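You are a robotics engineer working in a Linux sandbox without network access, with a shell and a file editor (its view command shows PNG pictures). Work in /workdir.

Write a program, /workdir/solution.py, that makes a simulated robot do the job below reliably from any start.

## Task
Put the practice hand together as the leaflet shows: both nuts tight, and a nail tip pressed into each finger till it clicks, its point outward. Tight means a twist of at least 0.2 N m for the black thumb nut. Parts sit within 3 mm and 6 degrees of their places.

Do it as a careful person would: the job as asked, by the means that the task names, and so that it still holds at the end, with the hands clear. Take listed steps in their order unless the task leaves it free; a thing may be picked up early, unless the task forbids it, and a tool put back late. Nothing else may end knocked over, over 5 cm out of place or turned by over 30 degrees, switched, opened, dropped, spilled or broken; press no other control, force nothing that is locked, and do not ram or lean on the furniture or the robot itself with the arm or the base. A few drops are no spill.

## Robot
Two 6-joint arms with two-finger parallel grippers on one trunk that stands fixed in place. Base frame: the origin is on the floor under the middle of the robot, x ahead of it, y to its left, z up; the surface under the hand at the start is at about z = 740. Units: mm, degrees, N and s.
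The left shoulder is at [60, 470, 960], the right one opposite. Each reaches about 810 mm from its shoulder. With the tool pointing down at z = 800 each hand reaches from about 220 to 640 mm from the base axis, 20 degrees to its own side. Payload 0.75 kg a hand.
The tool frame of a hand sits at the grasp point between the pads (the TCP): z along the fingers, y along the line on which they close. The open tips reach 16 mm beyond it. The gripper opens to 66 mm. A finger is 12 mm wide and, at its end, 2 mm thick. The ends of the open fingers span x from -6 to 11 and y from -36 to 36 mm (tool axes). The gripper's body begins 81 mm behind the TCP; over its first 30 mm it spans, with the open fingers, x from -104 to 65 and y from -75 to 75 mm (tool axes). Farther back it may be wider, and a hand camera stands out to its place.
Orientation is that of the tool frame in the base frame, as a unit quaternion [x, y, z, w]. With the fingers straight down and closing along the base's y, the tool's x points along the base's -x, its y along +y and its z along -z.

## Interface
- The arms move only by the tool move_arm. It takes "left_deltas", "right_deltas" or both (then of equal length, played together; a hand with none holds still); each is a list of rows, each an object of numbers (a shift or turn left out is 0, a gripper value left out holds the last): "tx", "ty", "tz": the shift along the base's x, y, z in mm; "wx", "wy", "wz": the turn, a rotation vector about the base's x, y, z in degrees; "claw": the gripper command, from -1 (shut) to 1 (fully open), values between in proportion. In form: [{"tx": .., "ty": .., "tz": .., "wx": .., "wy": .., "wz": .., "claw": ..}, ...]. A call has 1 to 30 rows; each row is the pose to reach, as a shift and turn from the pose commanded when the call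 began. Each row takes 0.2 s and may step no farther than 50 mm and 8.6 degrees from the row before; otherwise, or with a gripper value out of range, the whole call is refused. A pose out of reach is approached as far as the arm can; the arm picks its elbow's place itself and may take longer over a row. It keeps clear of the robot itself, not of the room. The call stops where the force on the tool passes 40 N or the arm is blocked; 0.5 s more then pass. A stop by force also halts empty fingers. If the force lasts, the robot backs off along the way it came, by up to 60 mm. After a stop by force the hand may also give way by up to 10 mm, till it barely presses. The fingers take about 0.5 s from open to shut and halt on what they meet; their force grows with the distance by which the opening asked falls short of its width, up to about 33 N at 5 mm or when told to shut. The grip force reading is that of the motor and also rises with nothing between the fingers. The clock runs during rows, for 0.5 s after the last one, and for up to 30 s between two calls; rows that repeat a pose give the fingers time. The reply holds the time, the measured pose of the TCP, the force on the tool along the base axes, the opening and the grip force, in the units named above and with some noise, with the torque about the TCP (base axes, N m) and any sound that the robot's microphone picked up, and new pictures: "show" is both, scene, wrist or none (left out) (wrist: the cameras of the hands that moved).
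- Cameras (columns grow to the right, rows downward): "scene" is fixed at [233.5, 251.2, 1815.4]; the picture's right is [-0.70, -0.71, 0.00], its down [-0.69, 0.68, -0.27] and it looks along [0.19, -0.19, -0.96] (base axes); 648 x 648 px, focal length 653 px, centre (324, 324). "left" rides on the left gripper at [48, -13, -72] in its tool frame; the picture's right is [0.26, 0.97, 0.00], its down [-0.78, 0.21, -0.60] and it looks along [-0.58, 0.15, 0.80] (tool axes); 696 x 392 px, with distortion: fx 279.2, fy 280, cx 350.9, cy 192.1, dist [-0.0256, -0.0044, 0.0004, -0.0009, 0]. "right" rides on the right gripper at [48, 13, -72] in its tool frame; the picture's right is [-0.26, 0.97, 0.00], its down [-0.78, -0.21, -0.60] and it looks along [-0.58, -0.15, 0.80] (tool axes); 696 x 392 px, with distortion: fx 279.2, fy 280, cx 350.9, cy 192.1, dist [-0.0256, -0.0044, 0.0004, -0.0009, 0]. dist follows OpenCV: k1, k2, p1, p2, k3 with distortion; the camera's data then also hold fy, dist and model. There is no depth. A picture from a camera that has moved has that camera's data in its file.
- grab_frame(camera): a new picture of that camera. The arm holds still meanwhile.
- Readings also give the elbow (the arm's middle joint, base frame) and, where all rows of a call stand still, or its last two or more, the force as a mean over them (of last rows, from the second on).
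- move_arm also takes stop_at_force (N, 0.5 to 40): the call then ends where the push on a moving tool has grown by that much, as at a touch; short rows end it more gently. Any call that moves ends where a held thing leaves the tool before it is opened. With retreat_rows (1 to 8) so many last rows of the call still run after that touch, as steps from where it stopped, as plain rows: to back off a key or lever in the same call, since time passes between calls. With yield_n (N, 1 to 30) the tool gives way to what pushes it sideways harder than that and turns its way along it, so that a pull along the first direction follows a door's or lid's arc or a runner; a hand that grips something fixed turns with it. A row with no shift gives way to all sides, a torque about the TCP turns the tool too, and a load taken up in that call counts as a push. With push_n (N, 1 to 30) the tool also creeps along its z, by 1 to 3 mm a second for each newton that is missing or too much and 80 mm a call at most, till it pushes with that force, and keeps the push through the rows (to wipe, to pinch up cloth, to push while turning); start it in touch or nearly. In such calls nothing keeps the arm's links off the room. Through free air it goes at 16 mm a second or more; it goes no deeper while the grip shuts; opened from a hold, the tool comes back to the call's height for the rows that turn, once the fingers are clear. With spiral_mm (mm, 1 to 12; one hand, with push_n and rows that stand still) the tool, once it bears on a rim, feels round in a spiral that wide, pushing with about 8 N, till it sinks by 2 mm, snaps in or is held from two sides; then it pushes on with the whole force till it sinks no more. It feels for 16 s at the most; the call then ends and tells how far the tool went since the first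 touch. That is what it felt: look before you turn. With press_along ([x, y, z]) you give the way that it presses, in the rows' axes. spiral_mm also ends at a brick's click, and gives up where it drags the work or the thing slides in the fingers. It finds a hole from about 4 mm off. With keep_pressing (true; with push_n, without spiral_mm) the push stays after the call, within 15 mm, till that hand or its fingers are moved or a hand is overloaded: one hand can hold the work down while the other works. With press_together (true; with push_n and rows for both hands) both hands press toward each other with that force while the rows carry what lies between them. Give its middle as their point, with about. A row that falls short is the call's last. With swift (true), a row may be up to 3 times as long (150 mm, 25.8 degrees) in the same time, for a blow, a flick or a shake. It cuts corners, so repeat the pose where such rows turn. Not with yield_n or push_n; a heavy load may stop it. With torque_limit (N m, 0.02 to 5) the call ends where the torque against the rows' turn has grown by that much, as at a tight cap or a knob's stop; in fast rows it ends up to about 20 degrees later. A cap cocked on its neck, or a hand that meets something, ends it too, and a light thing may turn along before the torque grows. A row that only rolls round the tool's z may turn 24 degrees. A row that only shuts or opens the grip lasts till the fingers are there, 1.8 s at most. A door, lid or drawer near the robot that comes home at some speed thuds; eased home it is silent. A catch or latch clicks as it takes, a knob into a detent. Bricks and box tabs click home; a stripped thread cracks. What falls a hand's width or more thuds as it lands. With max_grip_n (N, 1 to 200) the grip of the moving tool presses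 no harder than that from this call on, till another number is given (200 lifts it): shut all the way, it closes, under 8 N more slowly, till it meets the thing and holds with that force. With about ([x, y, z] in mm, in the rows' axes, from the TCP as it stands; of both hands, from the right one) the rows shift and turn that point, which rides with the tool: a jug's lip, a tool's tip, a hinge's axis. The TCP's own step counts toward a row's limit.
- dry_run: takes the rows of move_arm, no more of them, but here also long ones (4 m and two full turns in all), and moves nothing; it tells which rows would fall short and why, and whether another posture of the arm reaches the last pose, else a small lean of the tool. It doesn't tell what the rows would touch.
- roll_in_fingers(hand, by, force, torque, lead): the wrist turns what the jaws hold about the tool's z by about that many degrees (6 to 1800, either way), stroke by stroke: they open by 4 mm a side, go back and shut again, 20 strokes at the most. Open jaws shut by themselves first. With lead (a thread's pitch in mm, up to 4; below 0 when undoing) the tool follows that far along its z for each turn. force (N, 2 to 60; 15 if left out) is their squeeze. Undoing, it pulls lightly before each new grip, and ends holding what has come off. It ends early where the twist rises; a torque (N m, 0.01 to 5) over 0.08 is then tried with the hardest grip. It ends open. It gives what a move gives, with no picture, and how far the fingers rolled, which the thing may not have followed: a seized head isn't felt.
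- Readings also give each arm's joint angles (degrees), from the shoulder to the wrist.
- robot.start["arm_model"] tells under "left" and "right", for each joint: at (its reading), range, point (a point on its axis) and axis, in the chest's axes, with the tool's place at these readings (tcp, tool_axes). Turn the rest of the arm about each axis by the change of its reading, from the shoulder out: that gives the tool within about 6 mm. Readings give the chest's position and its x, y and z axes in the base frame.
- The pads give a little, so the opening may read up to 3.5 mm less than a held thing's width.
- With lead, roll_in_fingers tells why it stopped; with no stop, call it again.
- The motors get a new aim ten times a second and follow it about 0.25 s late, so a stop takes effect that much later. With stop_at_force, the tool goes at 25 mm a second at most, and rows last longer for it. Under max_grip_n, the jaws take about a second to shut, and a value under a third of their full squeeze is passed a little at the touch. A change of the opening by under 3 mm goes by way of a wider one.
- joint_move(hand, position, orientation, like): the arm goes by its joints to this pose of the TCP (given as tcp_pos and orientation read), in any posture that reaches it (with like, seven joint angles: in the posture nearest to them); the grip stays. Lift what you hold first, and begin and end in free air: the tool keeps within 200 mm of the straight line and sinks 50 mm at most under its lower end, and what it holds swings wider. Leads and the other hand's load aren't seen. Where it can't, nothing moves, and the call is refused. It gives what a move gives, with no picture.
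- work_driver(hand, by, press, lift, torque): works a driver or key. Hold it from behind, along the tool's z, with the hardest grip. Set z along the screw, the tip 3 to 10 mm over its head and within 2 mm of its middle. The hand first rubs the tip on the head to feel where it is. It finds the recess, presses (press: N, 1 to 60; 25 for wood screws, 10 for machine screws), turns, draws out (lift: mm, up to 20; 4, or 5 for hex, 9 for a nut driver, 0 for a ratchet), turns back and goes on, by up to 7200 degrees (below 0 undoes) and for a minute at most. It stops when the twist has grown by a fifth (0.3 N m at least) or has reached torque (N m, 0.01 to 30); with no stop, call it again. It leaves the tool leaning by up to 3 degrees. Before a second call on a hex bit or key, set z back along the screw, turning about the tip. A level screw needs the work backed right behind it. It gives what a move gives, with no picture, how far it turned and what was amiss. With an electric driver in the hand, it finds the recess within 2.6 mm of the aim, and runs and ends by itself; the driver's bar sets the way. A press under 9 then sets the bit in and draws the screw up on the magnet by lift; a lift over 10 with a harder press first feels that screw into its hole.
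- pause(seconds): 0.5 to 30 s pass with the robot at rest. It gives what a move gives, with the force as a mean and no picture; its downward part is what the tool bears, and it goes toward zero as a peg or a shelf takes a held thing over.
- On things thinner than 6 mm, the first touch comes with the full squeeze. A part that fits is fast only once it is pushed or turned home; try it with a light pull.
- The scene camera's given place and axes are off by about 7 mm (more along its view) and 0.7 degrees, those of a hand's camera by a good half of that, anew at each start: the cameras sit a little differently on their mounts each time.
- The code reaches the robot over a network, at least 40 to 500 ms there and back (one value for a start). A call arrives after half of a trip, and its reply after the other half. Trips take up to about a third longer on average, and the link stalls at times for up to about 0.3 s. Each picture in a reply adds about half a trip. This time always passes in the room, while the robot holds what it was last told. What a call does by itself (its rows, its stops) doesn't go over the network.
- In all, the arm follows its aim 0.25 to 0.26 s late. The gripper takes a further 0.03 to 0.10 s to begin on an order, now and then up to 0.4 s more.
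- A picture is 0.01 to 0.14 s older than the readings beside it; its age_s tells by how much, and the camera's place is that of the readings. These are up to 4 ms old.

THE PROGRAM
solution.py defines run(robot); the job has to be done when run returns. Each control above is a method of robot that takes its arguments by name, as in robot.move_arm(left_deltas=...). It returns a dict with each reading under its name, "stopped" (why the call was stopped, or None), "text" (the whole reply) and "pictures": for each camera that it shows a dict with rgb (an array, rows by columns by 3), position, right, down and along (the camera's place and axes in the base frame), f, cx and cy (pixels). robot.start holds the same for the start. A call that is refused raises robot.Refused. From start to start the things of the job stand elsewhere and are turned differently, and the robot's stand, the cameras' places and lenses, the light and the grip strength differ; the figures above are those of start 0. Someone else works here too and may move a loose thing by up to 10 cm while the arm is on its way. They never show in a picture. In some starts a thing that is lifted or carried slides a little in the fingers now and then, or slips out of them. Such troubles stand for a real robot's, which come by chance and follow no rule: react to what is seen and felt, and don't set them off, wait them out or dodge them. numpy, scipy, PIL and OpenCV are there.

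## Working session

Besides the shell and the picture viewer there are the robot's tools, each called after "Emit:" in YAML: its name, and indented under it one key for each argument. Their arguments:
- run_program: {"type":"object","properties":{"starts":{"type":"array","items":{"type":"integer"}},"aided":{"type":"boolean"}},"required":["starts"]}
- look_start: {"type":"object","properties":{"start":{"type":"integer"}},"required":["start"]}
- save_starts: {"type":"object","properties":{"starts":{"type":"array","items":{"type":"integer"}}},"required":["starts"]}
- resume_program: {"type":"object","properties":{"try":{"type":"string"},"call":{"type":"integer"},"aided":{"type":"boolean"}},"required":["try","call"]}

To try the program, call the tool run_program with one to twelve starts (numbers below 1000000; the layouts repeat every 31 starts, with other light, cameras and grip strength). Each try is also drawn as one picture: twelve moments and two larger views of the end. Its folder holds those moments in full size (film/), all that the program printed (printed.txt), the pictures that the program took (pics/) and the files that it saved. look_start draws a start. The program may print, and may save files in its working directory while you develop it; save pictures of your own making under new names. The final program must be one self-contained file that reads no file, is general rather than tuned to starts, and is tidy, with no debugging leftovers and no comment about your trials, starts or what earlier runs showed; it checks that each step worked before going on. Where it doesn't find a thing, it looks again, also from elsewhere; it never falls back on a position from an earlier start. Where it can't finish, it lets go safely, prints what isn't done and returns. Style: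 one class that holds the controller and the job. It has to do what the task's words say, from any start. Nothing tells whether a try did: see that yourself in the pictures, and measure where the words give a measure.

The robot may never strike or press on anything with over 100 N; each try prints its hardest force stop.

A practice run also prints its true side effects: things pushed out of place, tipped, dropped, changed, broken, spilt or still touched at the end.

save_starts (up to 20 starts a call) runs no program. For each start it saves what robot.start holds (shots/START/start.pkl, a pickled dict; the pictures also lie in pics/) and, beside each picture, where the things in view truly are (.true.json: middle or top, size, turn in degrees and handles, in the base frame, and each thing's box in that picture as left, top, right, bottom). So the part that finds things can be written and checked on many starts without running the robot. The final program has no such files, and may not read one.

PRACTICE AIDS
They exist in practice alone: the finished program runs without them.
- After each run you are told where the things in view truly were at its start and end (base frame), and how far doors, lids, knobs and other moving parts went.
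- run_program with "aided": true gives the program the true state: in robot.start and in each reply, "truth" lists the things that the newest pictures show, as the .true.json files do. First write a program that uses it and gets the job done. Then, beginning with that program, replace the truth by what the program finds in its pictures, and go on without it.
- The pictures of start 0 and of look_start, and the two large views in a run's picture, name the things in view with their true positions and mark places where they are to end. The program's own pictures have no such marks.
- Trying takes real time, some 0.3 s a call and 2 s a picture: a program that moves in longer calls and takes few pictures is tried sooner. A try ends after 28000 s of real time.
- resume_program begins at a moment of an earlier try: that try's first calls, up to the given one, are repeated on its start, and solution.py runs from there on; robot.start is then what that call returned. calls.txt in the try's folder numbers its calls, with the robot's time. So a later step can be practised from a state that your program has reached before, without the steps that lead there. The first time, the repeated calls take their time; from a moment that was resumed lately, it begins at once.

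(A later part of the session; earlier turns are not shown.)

```bash
cd /workdir/dev; cat p8_skills.py
```

```text
    # ------------------------------------------------------------ handling parts

    def room_for_jaws(self, tool, move):
        """How wide to open the jaws round a part."""
        for spare in (20, 15, 11, 8, 6):
            opening = min(move.width + spare, WIDE_OPEN)
            if self.clearance(shifted(tool, 1.5 * UP), opening, None, move.ignored[1:]) > min(spare / 5, 3):
                break
        return opening

    def grasp(self, move):
        """Shuts the jaws on a thing. Returns False if it lies so differently that the plan has to be renewed."""
        arm, thing = move.arm, move.thing
        planned = thing.pose @ move.grip
        self.travel(arm, self.short_of(arm, planned, 12) @ pose([0, 0, -26]), WIDE_OPEN)
        if (self.track(self.look(arm), thing, (2, 2, 0.5, 1, 1, 2)) or 0) < 0.6:
            self.lose(thing, 'is not where it was')
        goal = thing.pose @ move.grip
        if norm(twist_between(planned, goal)) > 8:
            return False
        self.glide(arm, self.short_of(arm, goal, 20), opening=self.room_for_jaws(goal, move))
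        miss = self.approach(arm, goal, tolerance=0.7 if thing.kind == 'nail' else 1.2)
        if norm(miss) > 4:
            raise RuntimeError(f'the jaws did not get round the {thing.kind}')
        self.hold(arm, opening=0, max_grip_n=FIRM_GRIP)
        self.say('   closed', arm.width, self.reply[arm.name + '_grip_force'], twist_between(arm.tool, goal))  #D
        if not -5 < arm.width - move.width < 4:
            raise RuntimeError(f'the jaws missed the {thing.kind}')
        return True

    def lift(self, move):
        arm, thing = move.arm, move.thing
        arm.held, thing.local, thing.width = thing, inverse(arm.tool) @ thing.pose, arm.width
        thing.local[1, 3] -= carry(thing.local @ move.grip, TIP)[1]
        self.glide(arm, shifted(arm.tool, UP * 20), 4)

    def release(self, move):
        arm = move.arm
        self.press(arm, 0 * UP, 1)
        arm.held = None
        self.hold(arm, opening=self.room_for_jaws(arm.tool, move))
        self.glide(arm, arm.tool @ pose([0, 0, -32]), 5)
        self.hold(arm, opening=WIDE_OPEN)

    def way_down(self, move):
        """Tool poses that put the held part's lowest point on the ground, and from there undo its swing in the jaws."""
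        goal, points = move.goal @ move.grip, move.thing.form.points
        swing = turn_vector((move.thing.local @ move.grip)[:3, :3])[1]
        stages = [carry(goal @ pose(TIP, ry(-angle)) @ pose(-TIP) @ move.thing.local, points)
                  for angle in np.linspace(0, swing, int(abs(swing) / 3) + 1)]
        foot, ground = stages[0][:, 2].argmin(), ground_under(self.slabs(), move.goal[None, :3, 3])[0]
        return [shifted(goal, [*(stages[-1] - stage)[foot, :2], ground - stage[:, 2].min()]) for stage in stages]

    def touch_down(self, move):
        arm = move.arm
        self.travel(arm, self.short_of(arm, self.way_down(move)[0], 15 + 40 * (move.thing.kind == 'dome')))
        self.track_held(self.look(arm), arm)
        way = self.way_down(move)
        with suppress(RuntimeError):
            self.follow(arm, steps_along(sweep(arm, arm.tool, way[0]), 3) + way[1:])

    def set_down(self, move):
        thing, ground = move.thing, ground_under(self.slabs(), move.goal[None, :3, 3])[0]
        self.touch_down(move)
        self.release(move)
        thing.pose = flat(*move.goal[:2, 3], ground, yaw_of(move.goal)) @ resting(thing.kind)
        if (self.track(self.look(move.arm), thing, (2, 2, 0.5, 0.5, 0.5, 3)) or 0) < 0.68:
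            self.lose(thing, 'does not lie as it was put down')

    def nearest_spot(self, move):
        """The free spot on which the held part is most easily put down."""
        spots, costs = self.free_spots(move.thing)
        costs += strain(move.arm, spots @ move.grip) + norm((spots - move.thing.pose)[:, :3, 3], axis=1) / 200
        costs += norm((spots - move.thing.pose)[:, :3, 0], axis=1) / 10
        return spots[min(np.argsort(costs)[:15], key=lambda index: costs[index] + self.crowding(
            spots[index] @ move.grip, move.width, move.ignored))]

    def level(self, move):
        """Undoes a nail's swing in the jaws by pressing its point and its peg on the mat."""
        move.goal = self.nearest_spot(move)
        self.touch_down(move)
        for force in (4, 7, 9):
            self.press(move.arm, -force * UP)
            self.say('  level', force, twist_between(move.goal @ move.grip, move.arm.tool), move.arm.width)  #D
        move.thing.local = inverse(move.grip)
        self.glide(move.arm, shifted(move.arm.tool, UP * 20), 4)

    def offset(self, thing, step):
        """How far the mouth of a part is from where it belongs."""
        return carry(thing.pose, step.mouth) - carry(self.seat_of(step), step.mouth)

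    def sits(self, thing, step):
        offset, turned = self.offset(thing, step), inverse(self.seat_of(step)) @ thing.pose
        period = SYMMETRY.get(thing.kind, 360)
        askew = thing.kind not in ROUND and abs((yaw_of(turned) + period / 2) % period - period / 2) > 5
        return norm(offset[:2]) < 2.5 and -2.5 < offset[2] < step.stop + 2.5 and tilt_of(turned) < 5 and not askew

    def tool_over(self, move, step, height):
        """The tool's pose with the held part this far above its seat."""
        return shifted(self.seat_of(step) @ move.turn, UP * height) @ inverse(move.thing.local)

    def take_aim(self, move, step):
        """Measures the held part and its seat, from aside if the one hides the other, and ends short of the seat."""
        arm, base, nail = move.arm, step.base.part if step.base else self.rest, step.kind == 'nail'
        entry, scores = self.tool_over(move, step, step.entry), []
        hover = self.short_of(arm, entry, 16)
        asides = [entry @ aside for aside in NAIL_ASIDES] if nail else [hover @ aside for aside in ASIDES]
        for tool in [hover] * (not nail) + asides + [hover]:
            if tool is not hover and (strain(arm, tool) > 5 or self.clearance(tool, arm.width, arm.held) < 5):
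                continue
            self.travel(arm, tool)
            view = self.look(arm)
            score = self.track_held(view, arm) or 0
            slip = move.thing.local @ move.grip
            bearable = 25 if strain(arm, self.tool_over(move, step, step.entry)) < OUT_OF_REACH else 8
            if score < 0.45 or tilt_of(slip) > bearable or norm(carry(slip, TIP) - TIP) > 6:
                raise RuntimeError(f'the {step.name} has shifted in the jaws')
            scores.append(self.track(view, base, (1, 1, 0.4, 0.1, 0.1, 1 if nail else 0.4)))
            if (scores[-1] or 0) > 0.55 and np.diag(base.spread)[:2].max() < 0.5 ** 2:
                break
        if any(scores) and max(filter(None, scores)) < 0.45:
            self.lose(self.rest, 'is not where it was')
        hover = self.short_of(arm, self.tool_over(move, step, step.entry), 16)
        if norm(twist_between(arm.tool, hover)) > 5:
            self.glide(arm, hover, 12)

    def bear_down(self, move, step, forces, height, aim=0 * UP):
        """Presses the held part down and toward its place, ever harder. Returns True once it is below a height."""
        for force in forces:
            offset = self.offset(move.thing, step) - aim
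            if offset[2] < height or self.clicked:
                break
            sideways = np.interp(norm(offset[:2]), (0.7, 1.2, 2.5), (0, 3, 5)) * unit(offset * [1, 1, 0])
            self.press(move.arm, -force * UP - sideways)
            self.say('  press', force, offset, '->', self.offset(move.thing, step), move.arm.force, move.arm.width)  #D
        return self.offset(move.thing, step)[2] < height or self.clicked

    def slide_on(self, move, step, attempt):
        """One try at getting the held part onto its studs, pins, peg or socket, and down to its seat."""
        arm, thing, nail = move.arm, move.thing, step.kind == 'nail'
        scatter = rz(137 * attempt) @ [0.42 * np.sqrt(attempt if nail else max(attempt - 2, 0)), 0, 0]
        goal = shifted(self.tool_over(move, step, step.entry + 1), scatter)
        miss = self.approach(arm, goal, carry(thing.local, step.mouth), 0.65)
        if norm(miss[:2]) > (1.5 if nail else 2.5):
            return False
        self.inch(arm, (miss[2] - 1.5) * UP)
        self.say('  enter', self.offset(thing, step), arm.force)  #D
        if nail:
            self.press(arm, -3 * UP - 1.4 * (self.offset(thing, step) - scatter) * [1, 1, 0])
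            self.say('  press', 3, scatter, '->', self.offset(thing, step), arm.force, arm.width)  #D
            self.bear_down(move, step, (7, 12, 16, 20, 24, 28), -4, scatter)
            if self.offset(thing, step)[2] < 2 and not self.clicked:
                self.track_held(self.look(arm), arm)
                return self.clicked or tilt_of(thing.pose) < 10
            return self.clicked
        if not self.bear_down(move, step, (3, 3.5), step.entry - 2, scatter):
            return False
        self.glide(arm, self.tool_over(move, step, max(step.entry - 7, step.stop)), 1.5)
        self.bear_down(move, step, (3,), step.entry - 5)
        self.track_held(self.look(arm), arm)
        offset = self.offset(thing, step)
        self.say('  in', offset, twist_between(self.seat_of(step) @ move.turn, thing.pose)[3:], arm.force, arm.width)  #D
        if offset[2] > step.entry - 3 or norm(offset[:2]) > 2.5:
            return False
        if offset[2] > step.stop + 3:
            self.glide(arm, self.tool_over(move, step, step.stop), 4)
        self.bear_down(move, step, (3, 6, 6, 10), step.stop + 1)
        return self.offset(thing, step)[2] < max(step.stop + 2, step.entry - 15)

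    def straighten(self, move, step):
        """Swings a finger that has been pushed askew on its peg back by its nail."""
        place, before = self.seat_of(step.base) @ step.seat, move.thing.pose
        for force in (0.5, 1, 1.5, 2, 2.5, 3, 4):
            aside = (inverse(place) @ move.thing.pose)[1, 3]
            self.say('  askew', round(aside, 1))  #D
            if abs(aside) < (3 if force < 1 else 1.5):
                break
            self.press(move.arm, -force * np.sign(aside) * place[:3, 1])
        step.base.part.pose = move.thing.pose @ inverse(before) @ step.base.part.pose

    def insert(self, move, step):
        """Brings the held part over its seat, slides it home and lets go."""
        arm, thing, self.clicked = move.arm, move.thing, False
        for attempt in range(12):
            self.take_aim(move, step)
            if self.slide_on(move, step, attempt):
                break
            self.glide(arm, shifted(arm.tool, UP * (step.entry + 10 - self.offset(thing, step)[2])), 3)
            if step.kind == 'nail' and (tilt_of(thing.local @ move.grip) > 10 or attempt == 6):
                self.level(move)
        else:
            raise RuntimeError(f'the {step.name} does not go on')
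        self.say('  seated', self.offset(thing, step))  #D
        if step.kind == 'nail':
            self.straighten(move, step)
            if self.clicked:
                step.part, thing.step = thing, step
        self.release(move)
        if not step.part:
            self.inspect(arm, thing, self.seat_of(step) @ move.turn @ pose(UP * step.stop))

    def push_home(self, nail, step):
        """Presses on a nail that stands in its socket. Returns True if it clicks."""
        move = self.plan(nail, step)
        if move.cost >= OUT_OF_REACH:
            return False
        arm, goal = move.arm, nail.pose @ pose(UP * 6) @ move.grip
        self.travel(arm, self.short_of(arm, goal, 16), 5)
        self.approach(arm, goal)
        for force in (3, 8, 14, 20, 25, 30):
            if not self.clicked:
                self.press(arm, -force * UP)
                self.say('  push', force, twist_between(goal, arm.tool)[:3], arm.force)  #D
        self.press(arm, 0 * UP, 1)
        self.glide(arm, shifted(arm.tool, UP * 30), 5)
        self.hold(arm, opening=WIDE_OPEN)
        self.inspect(arm, nail, self.seat_of(step))
        return self.clicked

    def inspect(self, arm, thing, expected):
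        """Measures a part that has just been let go, starting from where it was and from where it should be."""
        view, before = self.look(arm), self.rest.pose
        self.track(view, self.rest)
        best = max((fit([view], thing.form, self.rest.pose @ inverse(before) @ prior, loose(0.6, 0.6, 1, 1, 1, 1.5),
                        self.bodies(thing) + [(MAT, self.mat)], (6, 3, 2)) for prior in (expected, thing.pose)),
                   key=lambda one: one.score - 0.02 * norm(twist_between(one.pose, expected)))
        thing.pose, thing.spread = best.pose, best.spread
        self.say('  final', round(best.score, 2), twist_between(self.rest.pose @ inverse(before) @ expected, thing.pose))  #D
        if best.score < 0.55:
            self.lose(thing, 'is not on its seat')

    def carry_out(self, move, step=None):
        if move.cost >= OUT_OF_REACH:
            self.lose(move.thing, 'is out of reach')
        self.move = move
        self.say('MOVE', step.name if step else '~' + move.thing.kind, round(move.cost, 1), move.arm.name, carry(move.grip, TIP), turn_vector(move.grip[:3, :3] @ DOWN).round(), self.where(move.goal), 'relay' * (move.turn is None))  #D
        if self.grasp(move):
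            self.lift(move)
            if move.turn is None:
                self.set_down(move)
            else:
                self.insert(move, step)
        self.move = None

    def drag(self, pull):
        """Pulls the rest along a series of poses by one of its handles."""
        rest, grips = self.rest, grips_for('rest')
        rows = np.nonzero(norm(grips.tools[:, :3, :3] @ TIP + grips.tools[:, :3, 3] - pull.handle, axis=1) < 1)[0]
        costs = np.array([strain(arm, pull.way[:, None] @ grips.tools[rows]).max(axis=0) for arm in self.arms])
        costs += grips.costs[rows] + self.dice.random(costs.shape) * self.mishaps / 2
        options = [(costs[hand, index] + self.crowding(rest.pose @ grips.tools[rows[index]], grips.widths[rows[0]], ()),
                    hand, rows[index]) for hand, index in zip(*np.divmod(np.argsort(costs, axis=None)[:25], len(rows)))]
        cost, hand, row = min(options)
        arm = self.arms[hand]
        self.say('MOVE rest', round(cost, 1), arm.name, pull.handle, len(pull.way) - 1, self.where(pull.way[-1]))  #D
        if cost >= OUT_OF_REACH:
            raise RuntimeError('the rest cannot be pulled nearer')
        move = Record(arm=arm, thing=rest, grip=grips.tools[row], width=grips.widths[row], ignored=())
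        if not self.grasp(move):
            return
        grip = inverse(rest.pose) @ arm.tool
        tools = rest.pose @ inverse(pull.way[0]) @ pull.way @ grip
        self.follow(arm, [tool for pair in zip(tools, tools[1:]) for tool in steps_along(straight(*pair), 6)], DRAG_FORCE)
        heading = unit((tools[-1] - tools[-2])[:3, 3])
        self.play(arm, [shifted(arm.aim, heading * np.clip((tools[-1] - arm.tool)[:3, 3] @ heading, 0, 15) * share)
                        for share in (0.4, 0.8, 1, 1)])
        rest.pose = flat(*(arm.tool @ inverse(grip))[:2, 3], MAT_TOP, yaw_of(arm.tool @ inverse(grip)))
        self.pulls += 1
        self.release(move)
        self.glide(arm, arm.tool @ pose([0, 0, -45]))
        view, pivot = self.look(arm), carry(rest.pose, pull.handle)
        best = max((fit([view], rest.form, pose(pivot, rz(angle)) @ shifted(rest.pose, -pivot),
                        loose(6, 6, 0.3, 0.1, 0.1, 5), self.bodies(rest) + [(MAT, self.mat)], (20, 10, 5, 2.5))
                    for angle in (0, -8, 8, -16, 16)), key=lambda one: one.score)
        self.say('  dragged', round(best.score, 2), twist_between(pull.way[-1], best.pose)[[0, 1, 5]])  #D
        rest.pose, rest.spread = best.pose, best.spread
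        if best.score < 0.7:
            self.lose(rest, 'did not follow the pull')

    def wound_back(self, arm, step, inset=0.0):
        """The tool round a nut, rolled back as far as it goes, with the nut `inset` mm along the jaws."""
        tool = pose(self.seat_of(step)[:3, 3]) @ SCREWING
        return tool @ flat(0, 0, 0, -STROKE - read_joints(arm.shoulder, arm.errors, tool)[5]) @ pose([-inset, 0, 0])

    def twist(self, arm):
        """The torque against the tool's clockwise roll."""
        return -arm.read[:3, 2] @ self.reply[arm.name + '_moment']

    def tighten(self, step):
        """Screws a nut down in strokes, then twists it as hard as the jaws can. Returns True if it is tight."""
        arm = min(self.arms, key=lambda one: strain(one, self.wound_back(one, step)))
        nut, seated, torque, friction = step.part, False, 0, []
        self.travel(arm, self.short_of(arm, self.wound_back(arm, step), 25), WIDE_OPEN)
        if (self.track(self.look(arm), self.rest, (1, 1, 0.4, 0.1, 0.1, 0.4)) or 1) < 0.45:
            self.lose(self.rest, 'is not where it was')
        self.hold(arm, opening=42)
        for _ in range(13):
            goal = self.wound_back(arm, step, TIP[0] if seated else 0.5)
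            miss = carry(goal, TIP) - carry(arm.tool, TIP)
            if seated or norm(miss[:2]) > 2.5 or abs(miss[2]) > 4:
                self.glide(arm, self.short_of(arm, goal, 14))
                self.approach(arm, goal)
            self.press(arm, 0 * UP, 1)
            self.hold(arm, opening=0, max_grip_n=FIRM_GRIP)
            if arm.width < 20:
                raise RuntimeError(f'the jaws missed the {step.name}')
            if seated:
                twists = [0]
                while len(twists) < 8 and arm.width > 21 and max(twists) < 2 * TIGHT_TORQUE:
                    self.roll(arm, 10, 4)
                    twists.append(self.twist(arm) - np.median(friction))
                torque = max(torque, *twists)
                self.say('TIGHT', np.round(twists, 2), np.median(friction).round(2), arm.width, self.reply[arm.name + '_grip_force'])  #D
                seated = max(twists) > 0.7 * TIGHT_TORQUE
            else:
                self.roll(arm, 2 * STROKE, 10.5, torque_limit=TIGHT_TORQUE)
                seated = bool(self.reply['stopped']) or self.twist(arm) > TIGHT_TORQUE
                self.say('  stroke', miss, arm.joints[5].round(), self.reply[arm.name + '_moment'], arm.width, seated)  #D
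            self.hold(arm, opening=38)
            if torque > 1.5 * TIGHT_TORQUE:
                break
            self.roll(arm, -STROKE - arm.joints[5], 23)
            friction.append(-self.twist(arm))
        self.glide(arm, shifted(arm.tool, UP * 30))
        self.hold(arm, opening=WIDE_OPEN)
        self.track(self.look(arm), nut, (0.3, 0.3, 4, 0.1, 0.1, 0.1))
        self.say('NOTE nut', self.offset(nut, step))  #D
        return torque > TIGHT_TORQUE and self.offset(nut, step)[2] < 3

    # ------------------------------------------------------------ the job

    def search(self, kind):
        """Looks for a kind of thing where it was last seen or there is a hint of it, and all over the table."""
        visited = []
        for surveyor in [None, None, *sorted(self.arms, key=lambda one: one.parked), None, None, None]:
            hunches = [point for point in self.hunches if all(norm(point - other) > 40 for other in visited)]
            if not self.lacking(kind):
                break
            if surveyor:
                self.identify(self.survey(surveyor))
            elif hunches:
                arm = min(self.arms, key=lambda one: norm(one.shoulder - hunches[0]) + 60 * one.parked)
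                heading = bearing(hunches[0] - arm.shoulder)
                visited.append(hunches[0])
                self.identify([self.look_at(arm, hunches[0], 240, heading + change) for change in (-110, 0, 110)])
            self.hunches = self.hunches[:2] + hunches[:2]

    def spares(self, kind):
        """The things of a kind that aren't built in yet."""
        self.search(kind)
        spares = [thing for thing in self.things if thing.kind == kind and not thing.step]
        if not spares:
            raise RuntimeError(f'no {kind} is to be found')
        return spares

    def fetch_rest(self):
        """One move toward having the rest where the arms reach all of it. Returns True once it is there."""
        self.spares('rest')
        for kind in FORMS:
            self.search(kind)
        pull = self.plan_drag(1.5 + self.pulls / 3)
        if pull and pull.in_the_way:
            self.carry_out(self.plan(pull.in_the_way[0], None, [(self.rest.form, frame) for frame in pull.swept]))
        elif pull:
            self.drag(pull)
        return not pull

    def fit_part(self, step):
        """One move toward having a step's part on its seat. Returns True once it is there."""
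        if step.part:
            return True
        self.spares('rest')
        spares = self.spares(step.kind)
        for thing in spares:
            if self.sits(thing, step) and (step.kind != 'nail' or self.clicked or self.push_home(thing, step)):
                step.part, thing.step = thing, step
                return True
        # What lies on top of the work is taken first.
        moves = [self.plan(thing, step) for thing in spares]
        self.carry_out(min(moves, key=lambda move: move.cost - move.thing.pose[2, 3] / 10), step)
        return False

    def recover(self):
        """Puts down what is held, and gets the jaws clear."""
        for arm in self.arms:
            if arm.held:
                self.move.goal = self.nearest_spot(self.move)
                self.set_down(self.move)
            elif not arm.parked:
                self.hold(arm, opening=min(arm.width + 8, WIDE_OPEN))
                self.glide(arm, arm.tool @ pose([0, 0, -30 * (arm.tool[2, 3] < MAT_TOP + 120)]))
        self.failures += filter(None, [self.move])
        self.move = None

    def persist(self, action, *arguments):
        """Repeats an action till it returns True, and recovers from what goes wrong on the way."""
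        self.mishaps, self.failures, troubled = 0, [], False
        for _ in range(40):
            try:
                if troubled:
                    self.recover()
                troubled = False
                if self.mishaps > 12:
                    break
                if action(*arguments):
                    return True
            except (RuntimeError, self.robot.Refused) as trouble:
                self.say('TROUBLE', trouble)  #D
                if isinstance(trouble, self.robot.Refused):
                    self.forget_aims()
                self.mishaps, troubled = self.mishaps + 1, True
        return False

    def assemble(self):
        jobs = [('find the mat', self.get_bearings), ('bring the rest within reach', self.fetch_rest)]
        for step in self.steps:
            jobs.append((f'fit the {step.name}', self.fit_part, step))
            if step.kind == 'nut':
                jobs.append((f'tighten the {step.name}', self.tighten, step))
        del jobs[:getattr(self, 'done', 0)]  #D
        while jobs and self.persist(*jobs[0][1:]):
            self.done = getattr(self, 'done', 0) + 1  #D
            del jobs[0]
        self.persist(self.stand_clear)
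        print(f'Not done: {jobs[0][0]}, and the {len(jobs) - 1} steps after it.' if jobs else
              'The practice hand is put together.')

    def stand_clear(self):
        for arm in sorted(self.arms, key=lambda one: -SIDE[one.name] * one.tool[1, 3]):
            if not arm.parked:
                self.park(arm)
        return True
```

```bash
cd /workdir/dev; cat p6_control.py
```

```text
# ---------------------------------------------------------------- the controller and the job

WIDE_OPEN, FIRM_GRIP = 66, 60
RELAY_COST = 3
DRAG_FORCE, TIGHT_TORQUE = 15, 0.21


class HandBuilder:
    """Drives the robot through the leaflet's steps."""

    def __init__(self, robot):
        self.robot = robot
        self.arms = [self.new_arm(hand) for hand in HANDS]
        self.steps = leaflet_steps()
        self.things, self.hunches, self.failures = [], [], []
        self.mat = self.rest = self.reply = self.lost = self.move = None
        self.dice, self.mishaps, self.pulls, self.clicked = np.random.default_rng(0), 0, 0, False
        self.note(robot.start)

    # ------------------------------------------------------------ moving

    def new_arm(self, hand):
        start = self.robot.start
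        picture = start['pictures'][hand]
        return Record(name=hand, shoulder=np.add(start['chest position'], start['arm_model'][hand]['point'][1]),
                      ways=np.zeros(6), trims=np.zeros((2, 6)), errors=np.zeros(len(ERROR_SIGMAS)),
                      mount=inverse(self.read_pose(start, hand)) @ camera_pose(picture), maps=lens_maps(picture),
                      gains=white_balance(picture['rgb']), aim=None, held=None, parked=False)

    @staticmethod
    def read_pose(reply, hand):
        return pose(reply[hand + '_tcp_pos'], Rotation.from_quat(reply[hand + '_orientation']).as_matrix())

    def note(self, reply):
        self.reply = reply
        for arm in self.arms:
            arm.read = self.read_pose(reply, arm.name)
            joints = np.delete(reply[arm.name + '_joint angles'], 2)
            joints[[0, 3, 5]] *= -SIDE[arm.name]
            arm.joints = best_joints(arm.shoulder, arm.read, joints)
            arm.tool = true_tool(arm.shoulder, arm.errors, arm.joints)
            arm.width = reply[arm.name + '_gripper_width']
            arm.force = np.array(reply[arm.name + '_force'])
            if arm.held:
                arm.held.pose = arm.tool @ arm.held.local

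    def call(self, control, **arguments):
        self.note(getattr(self.robot, control)(**arguments))
        text = self.reply['text']
        self.clicked = (self.clicked or 'snap' in text or 'click' in text) and 'pop' not in text
        stopped, short = self.reply['stopped'] or '', 'out of reach' in text
        if short and any(arm.aim is not None and norm(twist_between(arm.aim, arm.read)) > 30 for arm in self.arms):
            stopped = stopped or 'an arm fell short of its pose'
        if stopped or short:
            self.forget_aims()
        for arm in self.arms:
            if arm.held and ('left the tool' in stopped or arm.width < arm.held.width / 2):
                thing, arm.held = arm.held, None
                self.lose(thing, 'slipped out of the jaws')
        if stopped and 'torque grew' not in stopped:
            raise RuntimeError(stopped)

    def forget_aims(self):
        for arm in self.arms:
            arm.aim = None

    def aim_of(self, arm):
        """The commanded pose. Where it isn't known, the present pose is commanded outright."""
        if arm.aim is None:
            arm.aim = chain(arm.shoulder, self.lead(arm, arm.joints, 0))[0]
            with suppress(self.robot.Refused):
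                self.call('joint_move', hand=arm.name, position=arm.aim[:3, 3].tolist(),
                          orientation=Rotation.from_matrix(arm.aim[:3, :3]).as_quat().tolist(),
                          like=self.reply[arm.name + '_joint angles'])
        return arm.aim

    def play(self, arm, aims, opening=None, **options):
        """Commands a series of poses."""
        queue = [self.aim_of(arm)]
        for aim in aims:
            last, step = queue[-1], twist_between(queue[-1], aim)
            count = int(max(norm(step[:3]) / 49, norm(step[3:]) / 8.5)) + 1
            queue += [twisted(last, step * (index + 1) / count) for index in range(count)]
        for first in range(1, len(queue), 30):
            start, batch = self.aim_of(arm), queue[first:first + 30]
            rows = [dict(zip(('tx', 'ty', 'tz', 'wx', 'wy', 'wz'), twist_between(start, aim).round(5).tolist()))
                    for aim in batch]
            if opening is not None:
                rows[0]['claw'] = float(np.clip(2 * opening / WIDE_OPEN - 1, -1, 1))
            arm.aim = batch[-1]
            self.call('move_arm', **{arm.name + '_deltas': rows}, **options)

    def send(self, arm, joint_aims, **options):
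        self.play(arm, [chain(arm.shoulder, np.clip(joints, *JOINT_RANGE.T))[0] for joints in joint_aims], **options)

    def hold(self, arm, **options):
        self.play(arm, [self.aim_of(arm)], **options)

    def roll(self, arm, angle, stride, **options):
        """Turns the tool about its own axis."""
        aim = self.aim_of(arm)
        rows = [dict(zip(('wx', 'wy', 'wz'), (aim[:3, 2] * part).tolist()))
                for part in np.linspace(0, angle, int(abs(angle) / stride) + 2)[1:]]
        arm.aim = aim @ flat(0, 0, 0, angle)
        self.call('move_arm', **{arm.name + '_deltas': rows}, **options)

    @staticmethod
    def lead(arm, joints, ways):
        """The aims that bring the joints to these angles, against weight and friction, as they move in `ways`."""
        return joints + joint_lag(joints, ways) + arm.trims[0] + arm.trims[1] * ways

    def press(self, arm, force, rows=3):
        """Bears on what the tool touches with this force; none takes the load off it."""
        torques = push_torques(arm.joints, force)
        arm.ways = np.clip(torques / 0.5, -1, 1).round()
        easy = self.lead(arm, arm.joints, arm.ways)
        self.send(arm, [easy + torques * JOINT_GIVE * (row + 1) / rows for row in range(rows)])

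    def follow(self, arm, tools, push=0.0, **options):
        """Takes the tool through true poses, pushing along its way with a force."""
        aims, last = [], arm.joints
        for before, tool in zip([arm.tool, *tools], tools):
            joints = read_joints(arm.shoulder, arm.errors, tool)
            moves = abs(joints - last) > 0.05
            arm.ways[moves] = np.sign(joints - last)[moves]
            last = np.where(moves, joints, last)
            force = push * unit(carry(tool, TIP) - carry(before, TIP))
            aims.append(self.lead(arm, joints, arm.ways) + push_torques(joints, force) * JOINT_GIVE)
        self.send(arm, aims, **options)

    def learn_lag(self, arm):
        """After a move through free air, notes how far each joint has stayed behind its aim."""
        miss = np.clip(joints_for(arm.shoulder, arm.aim) - self.lead(arm, arm.joints, arm.ways), -0.5, 0.5)
        arm.trims += 0.08 * np.array([miss, miss * arm.ways])

    def glide(self, arm, goal, stride=8, **options):
        self.follow(arm, steps_along(sweep(arm, arm.tool, goal), stride), **options)

    @staticmethod
    def short_of(arm, goal, height):
        """A pose above the goal and nearer the shoulder, from which no joint has to turn back."""
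        return shifted(goal, height * (UP - 0.4 * unit(wrist_centre(arm.shoulder, goal) * [1, 1, 0])))

    def inch(self, arm, shift):
        """A small shift without any turn, in which the shoulder only sinks and the elbow only opens."""
        _, axes, places = chain(arm.shoulder, arm.joints)
        slopes = np.cross(axes[:3], places[3] - places[:3]).T * RAD
        waist, _, elbow = np.linalg.solve(slopes, shift)
        elbow = min(elbow, 0)
        shoulder = max((shift[2] - slopes[2, 2] * elbow) / slopes[2, 1], 0)
        if abs(waist) > 0.025:
            slack = self.lead(arm, arm.joints, np.sign(waist))[0] - joints_for(arm.shoulder, arm.aim)[0]
            waist += slack * (slack * waist > 0)
        self.play(arm, [shifted(arm.aim, slopes @ [waist, shoulder, elbow] * share) for share in (0.6, 1)])

    def approach(self, arm, goal, point=TIP, tolerance=0.9):
        """Comes down on a pose so that a point of the tool meets its place. Returns the shift still lacking."""
        self.glide(arm, self.short_of(arm, goal, 7), 4)
        self.learn_lag(arm)
        outward = unit(wrist_centre(arm.shoulder, goal) * [1, 1, 0])
        trace = []  #D
        for _ in range(5):
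            miss = carry(goal, point) - carry(arm.tool, point)
            trace.append((miss @ rz(bearing(outward))).round(1))  #D
            if miss[2] > -0.9 and norm((miss - outward * min(miss @ outward, 0))[:2]) < tolerance:
                break
            self.inch(arm, 0.7 * miss - 0.08 * outward * (miss @ outward))
        self.say('   approach', *trace, twist_between(arm.tool, goal)[3:].round(1))  #D
        return carry(goal, point) - carry(arm.tool, point)

    def clearance(self, tool, opening, load=None, ignored=()):
        """How far the gripper and its load would be from the things, the table, the wall and the leaflet."""
        moving = gripper_bodies(tool, opening) + ([(load.form, tool @ load.local)] if load else [])
        points = np.vstack([carry(frame, form.points) for form, frame in moving])
        x, y, z = carry(inverse(self.mat), points).T
        leaflet = np.maximum(195 + 0.45 * np.maximum(z, 50) - x, abs(y - 65) - 300)
        heights = points[:, 2] - ground_under([(self.mat, MAT_SIZE)], points)
        least = min(25, heights.min() + 1, leaflet.min(), y.min() + TABLE_SIDE)
        for body in self.bodies(load, *ignored):
            for part in moving:
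                least = min(least, gap(part, body, max(least, 0)))
        return least

    def travel(self, arm, goal, opening=None):
        """Goes to a pose by the lowest way that is clear, once the other arm is out of the way."""
        for other in self.arms:
            if other is not arm and not other.parked:
                self.park(other)
        arm.parked = False
        self.swing(arm, goal, opening)

    def swing(self, arm, goal, opening=None):
        far = norm((goal - arm.tool)[:2, 3]) > 60
        for rise in (0, 12, 25, 40, 60, 85, 120):
            level = max(arm.tool[2, 3], goal[2, 3], far * (MAT_TOP + 62)) + rise
            first, last = (shifted(tool, UP * (level - tool[2, 3])) for tool in (arm.tool, goal))
            across = self.off_the_wall(sweep(arm, first, last))
            if self.mat is None or all(self.clearance(tool, max(arm.width, opening or 0), arm.held) > 8 + 6 * far
                                       for tool in [first] + steps_along(across, 18, 12)):
                break
        way = steps_along(sweep(arm, arm.tool, first), 20) + steps_along(across, 36, 8)
        self.follow(arm, way + steps_along(sweep(arm, last, goal), 20) + [goal], opening=opening)
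        self.learn_lag(arm)

    def off_the_wall(self, way):
        """Bends a way so that the tool keeps clear of the wall beside the table."""
        def at(share):
            tool = way(share)
            across = carry(inverse(self.mat) @ tool, GRIPPER_HULL)[:, 1].min()
            return shifted(tool, self.mat[:3, 1] * max(15 - TABLE_SIDE - across, 0))

        return way if self.mat is None else at

    def park(self, arm):
        self.swing(arm, pose([300, 440 * SIDE[arm.name], 960], DOWN))
        arm.parked = True

    # ------------------------------------------------------------ seeing

    def bodies(self, *ignored):
        things = [(thing.form, thing.pose) for thing in self.things if not any(thing is other for other in ignored)]
        return things + [(HOLDER, self.mat @ place) for place in HOLDER_PLACES]

    def look(self, arm):
        self.hold(arm, show='wrist')
        view = make_view(self.reply['pictures'][arm.name], arm.maps, arm.gains)
        view.joints, view.opening = arm.joints, arm.width
        place_view(view, arm)
        return view

    def viewpoint(self, arm, point, distance, heading):
        """A tool pose from which the clear part of the picture shows a point, as steeply as the arm can."""
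        sight = unit(arm.mount[:3, :3] @ [0, -0.38, 1])
        sideways = unit(np.cross(point - arm.shoulder, UP))
        for slant in range(0, 60, 8):
            for change in (0, -45, 45, -90, 90, 180):
                axes = turn(sideways * slant) @ tool_axes(heading + change, -12)
                tool = pose(point - axes @ (sight * distance + arm.mount[:3, 3]), axes)
                if strain(arm, tool) < 1 and self.clearance(tool, WIDE_OPEN) > 24:
                    return tool
        return None

    def look_at(self, arm, point, distance, heading, opening=WIDE_OPEN):
        tool = self.viewpoint(arm, point, distance, heading)
        if tool is not None:
            self.travel(arm, tool, None if arm.held else opening)
        return self.look(arm)

    def survey(self, arm):
        """Pictures of the arm's half of the table."""
        side = SIDE[arm.name]
        return [self.look_at(arm, carry(self.mat, [x, side * y, 0]), distance, side * heading, opening)
                for x, y, distance, heading, opening in SURVEY]

    def get_bearings(self):
        """Finds the mat, calibrates both arms on it and finds all the things."""
        self.stand_clear()
        for picture in (self.robot.grab_frame(camera='scene'), self.robot.start):
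            scene = picture['pictures']['scene']
            if self.mat is None:
                self.mat = find_mat(make_view(scene, lens_maps(scene), white_balance(scene['rgb'])))
        if self.mat is None:
            raise RuntimeError('the work mat is not to be seen')
        views = []
        for arm in self.arms:
            own = self.survey(arm)
            gains = white_balance(np.vstack([view.rgb[:130] for view in own]))
            arm.gains *= gains
            for view in own:
                view.rgb *= gains
            for span in (30, 12, 5):
                calibrate(arm, own, None, span)
            for span in (70, 40, 20, 10, 6, 4, 2.5):
                agreement = calibrate(arm, own, self.mat, span, with_grid=span < 7)
            self.say('calibrated', arm.name, round(agreement, 2), arm.errors)  #D
            if agreement < 0.8:
                raise RuntimeError(f'the {arm.name} camera could not be lined up with the mat')
            views += own
        self.identify(views)
        return True

    def slabs(self):
        """The flat tops on which a part may come to lie, from the lowest up."""
        slabs = [(self.mat, MAT_SIZE)]
        if not self.lacking('rest'):
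            slabs.append((self.rest.pose @ pose(UP * PLATE_TOP), PLATE_SIZE))
            slabs += [(thing.pose @ pose(thing.form.middle + thing.form.half * UP), 2 * thing.form.half[:2])
                      for thing in self.riders()]
        return sorted(slabs, key=lambda slab: slab[0][2, 3])

    def riders(self):
        return [thing for thing in self.things if thing.step]

    def lacking(self, kind):
        wanted = max(1, sum(step.kind == kind for step in self.steps))
        return wanted - sum(thing.kind == kind for thing in self.things)

    def identify(self, views):
        """Adds the things that aren't known yet and show in the pictures, the large and the plain cases first."""
        found = []
        if self.lost and self.lacking(self.lost.kind):
            found = [self.match(views, self.lost.kind, [(self.lost.pose, loose(4, 4, 3, 3, 3, 4))])]
            self.admit(found, 0.75)
        if self.lacking('rest'):
            maps = colour_maps(views, self.slabs(), min(16 + 3 * len(self.riders()), 35))
            self.admit(self.matches(views, maps, 'rest', rx(0)), 0.6)
        maps = colour_maps(views, self.slabs(), 14)
        for thing in self.riders():
            for tint, points in thing.form.pieces:
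                maps[tint] = np.minimum(maps[tint], vacancy(self.mat, [carry(thing.pose, points)]))
        for kinds in (('palm', 'dome', 'bolster'), FINGERS, ('riser', 'nut', 'nail')):
            upright = [one for kind in filter(self.lacking, kinds) for one in self.matches(views, maps, kind, rx(0))]
            self.admit(upright, 0.8 if kinds is FINGERS else 0.68)
            found += upright
        for kind in filter(self.lacking, FORMS):
            for side in SIDES[kind][1:]:
                found += self.matches(views, maps, kind, side)
        self.admit(found, 0.72)
        found += [self.rummage(views, match) for match in self.doubtful(found)[:4]]
        self.admit(found, 0.64)
        self.hunches = [match.pose[:3, 3] for match in self.doubtful(found)]

    def is_free(self, kind, frame):
        """Whether a thing could be here without sharing its room with a known one."""
        form = FORMS[kind]
        raised = carry(frame, form.points)[:, 2].min() > MAT_TOP + PLATE_TOP - 3
        others = self.bodies(*(self.riders() if kind == 'rest' else [self.rest] * int(raised)))
        return all(gap((form, frame), (other, place), 0) > (-6.5 if raised or other is HOLDER else -4) and
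                   (other is not form or norm(carry(frame, form.middle) - carry(place, form.middle)) > 10)
                   for other, place in others)

    def guise(self, kind):
        """What a kind of thing looks like by now: the rest has the seated parts on it."""
        if kind != 'rest' or not self.riders():
            return FORMS[kind]
        return shape(*[(tint, carry(inverse(self.rest.pose) @ thing.pose, points))
                       for thing in [self.rest] + self.riders() for tint, points in thing.form.pieces])

    def match(self, views, kind, ways):
        """The best fit of a kind of thing from any of several (pose, spread) beginnings."""
        form, others = self.guise(kind), self.bodies(*self.riders() * (kind == 'rest')) + [(MAT, self.mat)]
        chosen, spans = best_views(views, form, ways[0][0], 3), (16, 7, 3.5, 2.5)[kind != 'rest':]
        best = max((fit(chosen, form, *way, others, spans) for way in ways), key=lambda one: one.score)
        best.score *= min(1, best.count / 60) * (1 if tilt_of(best.pose) < 55 or kind == 'nail' else 0.92)
        return Record(kind=kind, form=FORMS[kind], step=None, **vars(best))

    def matches(self, views, maps, kind, side):
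        """Fits of a kind of thing at the places where the colour maps suggest it."""
        taken = [carry(frame, points) for other, frame in self.bodies(*self.riders()) for _, points in other.pieces
                 if kind != 'nail' and np.ptp(points[:, 0]) < PLATE_SIZE[0] - 1]
        vacant, found = vacancy(self.mat, taken + [carry(self.mat, LEAFLET_FOOT)]), []
        count = self.lacking(kind) + 5 + 4 * (kind in ROUND)
        for place in likely_places(maps, vacant, self.mat, self.guise(kind), side, count):
            ways = lying_poses(FORMS[kind], self.slabs(), place)
            if kind == 'nail' and side[2, 2] > 0.99:
                ways = [(self.mat @ holder, loose(1, 1, 0.5, 0.3, 0.3, 2)) for holder in HOLDER_PLACES
                        if norm((self.mat @ holder - place)[:2, 3]) < 10] or ways
            ways = [way for way in ways if self.is_free(kind, way[0])]
            if ways:
                found.append(self.match(views, kind, ways))
        return found

    def rummage(self, views, match):
        """Improves a doubtful fit by beginning anew from odd poses round it."""
        for scale in np.linspace(1.6, 0.6, 20):
            middle = pose(match.form.middle)
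            guess = twisted(match.pose @ middle, self.dice.normal(size=6) * scale * [3, 3, 5, 10, 10, 8])
            trial = self.match(views, match.kind, [(guess @ inverse(middle), loose(6, 6, 6, 12, 12, 12))])
            # A small round outline is easily matched by chance.
            trial.score -= 0.18 * (trial.kind in ROUND)
            sunk = carry(trial.pose, trial.form.points)[:, 2].min() < TABLE_TOP - 2
            if trial.score > match.score and not sunk and self.is_free(trial.kind, trial.pose):
                match = trial
        return match

    def doubtful(self, matches):
        """The fits that may still be things that are lacking, the best first."""
        return [match for match in sorted(matches, key=lambda match: -match.score)
                if match.score > 0 and self.lacking(match.kind) and self.is_free(match.kind, match.pose)]

    def admit(self, matches, least):
        for match in self.doubtful(matches):
            if match.score > least and self.doubtful([match]):
                self.things.append(match)
                if match.kind == 'rest':
                    if self.rest:
                        self.shift_rest(match.pose @ inverse(self.rest.pose))
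                    self.rest = match
                self.say('found', match.kind, round(match.score, 2), self.where(match.pose))  #D

    def shift_rest(self, motion):
        """Moves the rest along with the seated parts."""
        for thing in [self.rest] + self.riders():
            thing.pose = motion @ thing.pose

    def lose(self, thing, how):
        self.things = [other for other in self.things if other is not thing]
        self.lost, self.hunches = thing, [thing.pose[:3, 3]]
        raise RuntimeError(f'the {thing.kind} {how}')

    def track(self, view, thing, drift=(0.5, 0.5, 0.3, 0.1, 0.1, 0.3), guesses=()):
        """Updates a thing's pose from a picture. Returns how well it matches, or None if it is out of view."""
        others = self.bodies(thing) + [(MAT, self.mat)]
        result = fit([view], thing.form, thing.pose, thing.spread + loose(*drift), others, (6, 3, 2))
        if result.count < 25:
            return None
        if result.score < 0.75:
            ways = [(thing.pose, thing.spread + loose(5, 5, *drift[2:5], 8))]
            ways += [(guess, loose(3, 3, 3, 4, 4, 4)) for guess in guesses]
            wider = max((fit([view], thing.form, *way, others, (20, 10, 5, 2.5)) for way in ways),
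                        key=lambda one: one.score * (one.count >= 25))
            if wider.score > result.score + 0.1:
                result = wider
        # Much of a nut's rim is lost in its own shadow.
        result.score += 0.1 * (thing.kind == 'nut')
        self.say('   track', thing.kind, round(result.score, 2), result.count, twist_between(thing.pose, result.pose), np.sqrt(np.diag(result.spread)))  #D
        if result.score > 0.5:
            if thing.kind in ROUND:
                result.pose = result.pose @ flat(0, 0, 0, yaw_of(inverse(result.pose) @ thing.pose))
            if thing is self.rest or thing.kind == 'palm' and thing.step:
                self.shift_rest(result.pose @ inverse(thing.pose))
            thing.pose, thing.spread = result.pose, result.spread
        return result.score

    def track_held(self, view, arm):
        """Updates how the held part sits in the jaws, in which it may also have swung."""
        thing, tips = arm.held, arm.tool @ pose(TIP)
        restate = lever(thing.pose[:3, 3] - tips[:3, 3]) @ both(arm.tool)
        thing.spread = restate @ loose(0.7, 0.3, 0.5, 1.5, 2, 1.5) @ restate.T
        swings = [tips @ pose(axes=ry(angle)) @ inverse(tips) @ thing.pose for angle in range(-75, 76, 10)]
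        score = self.track(view, thing, (0.1,) * 6, swings)
        thing.local = inverse(arm.tool) @ thing.pose
        return score
```

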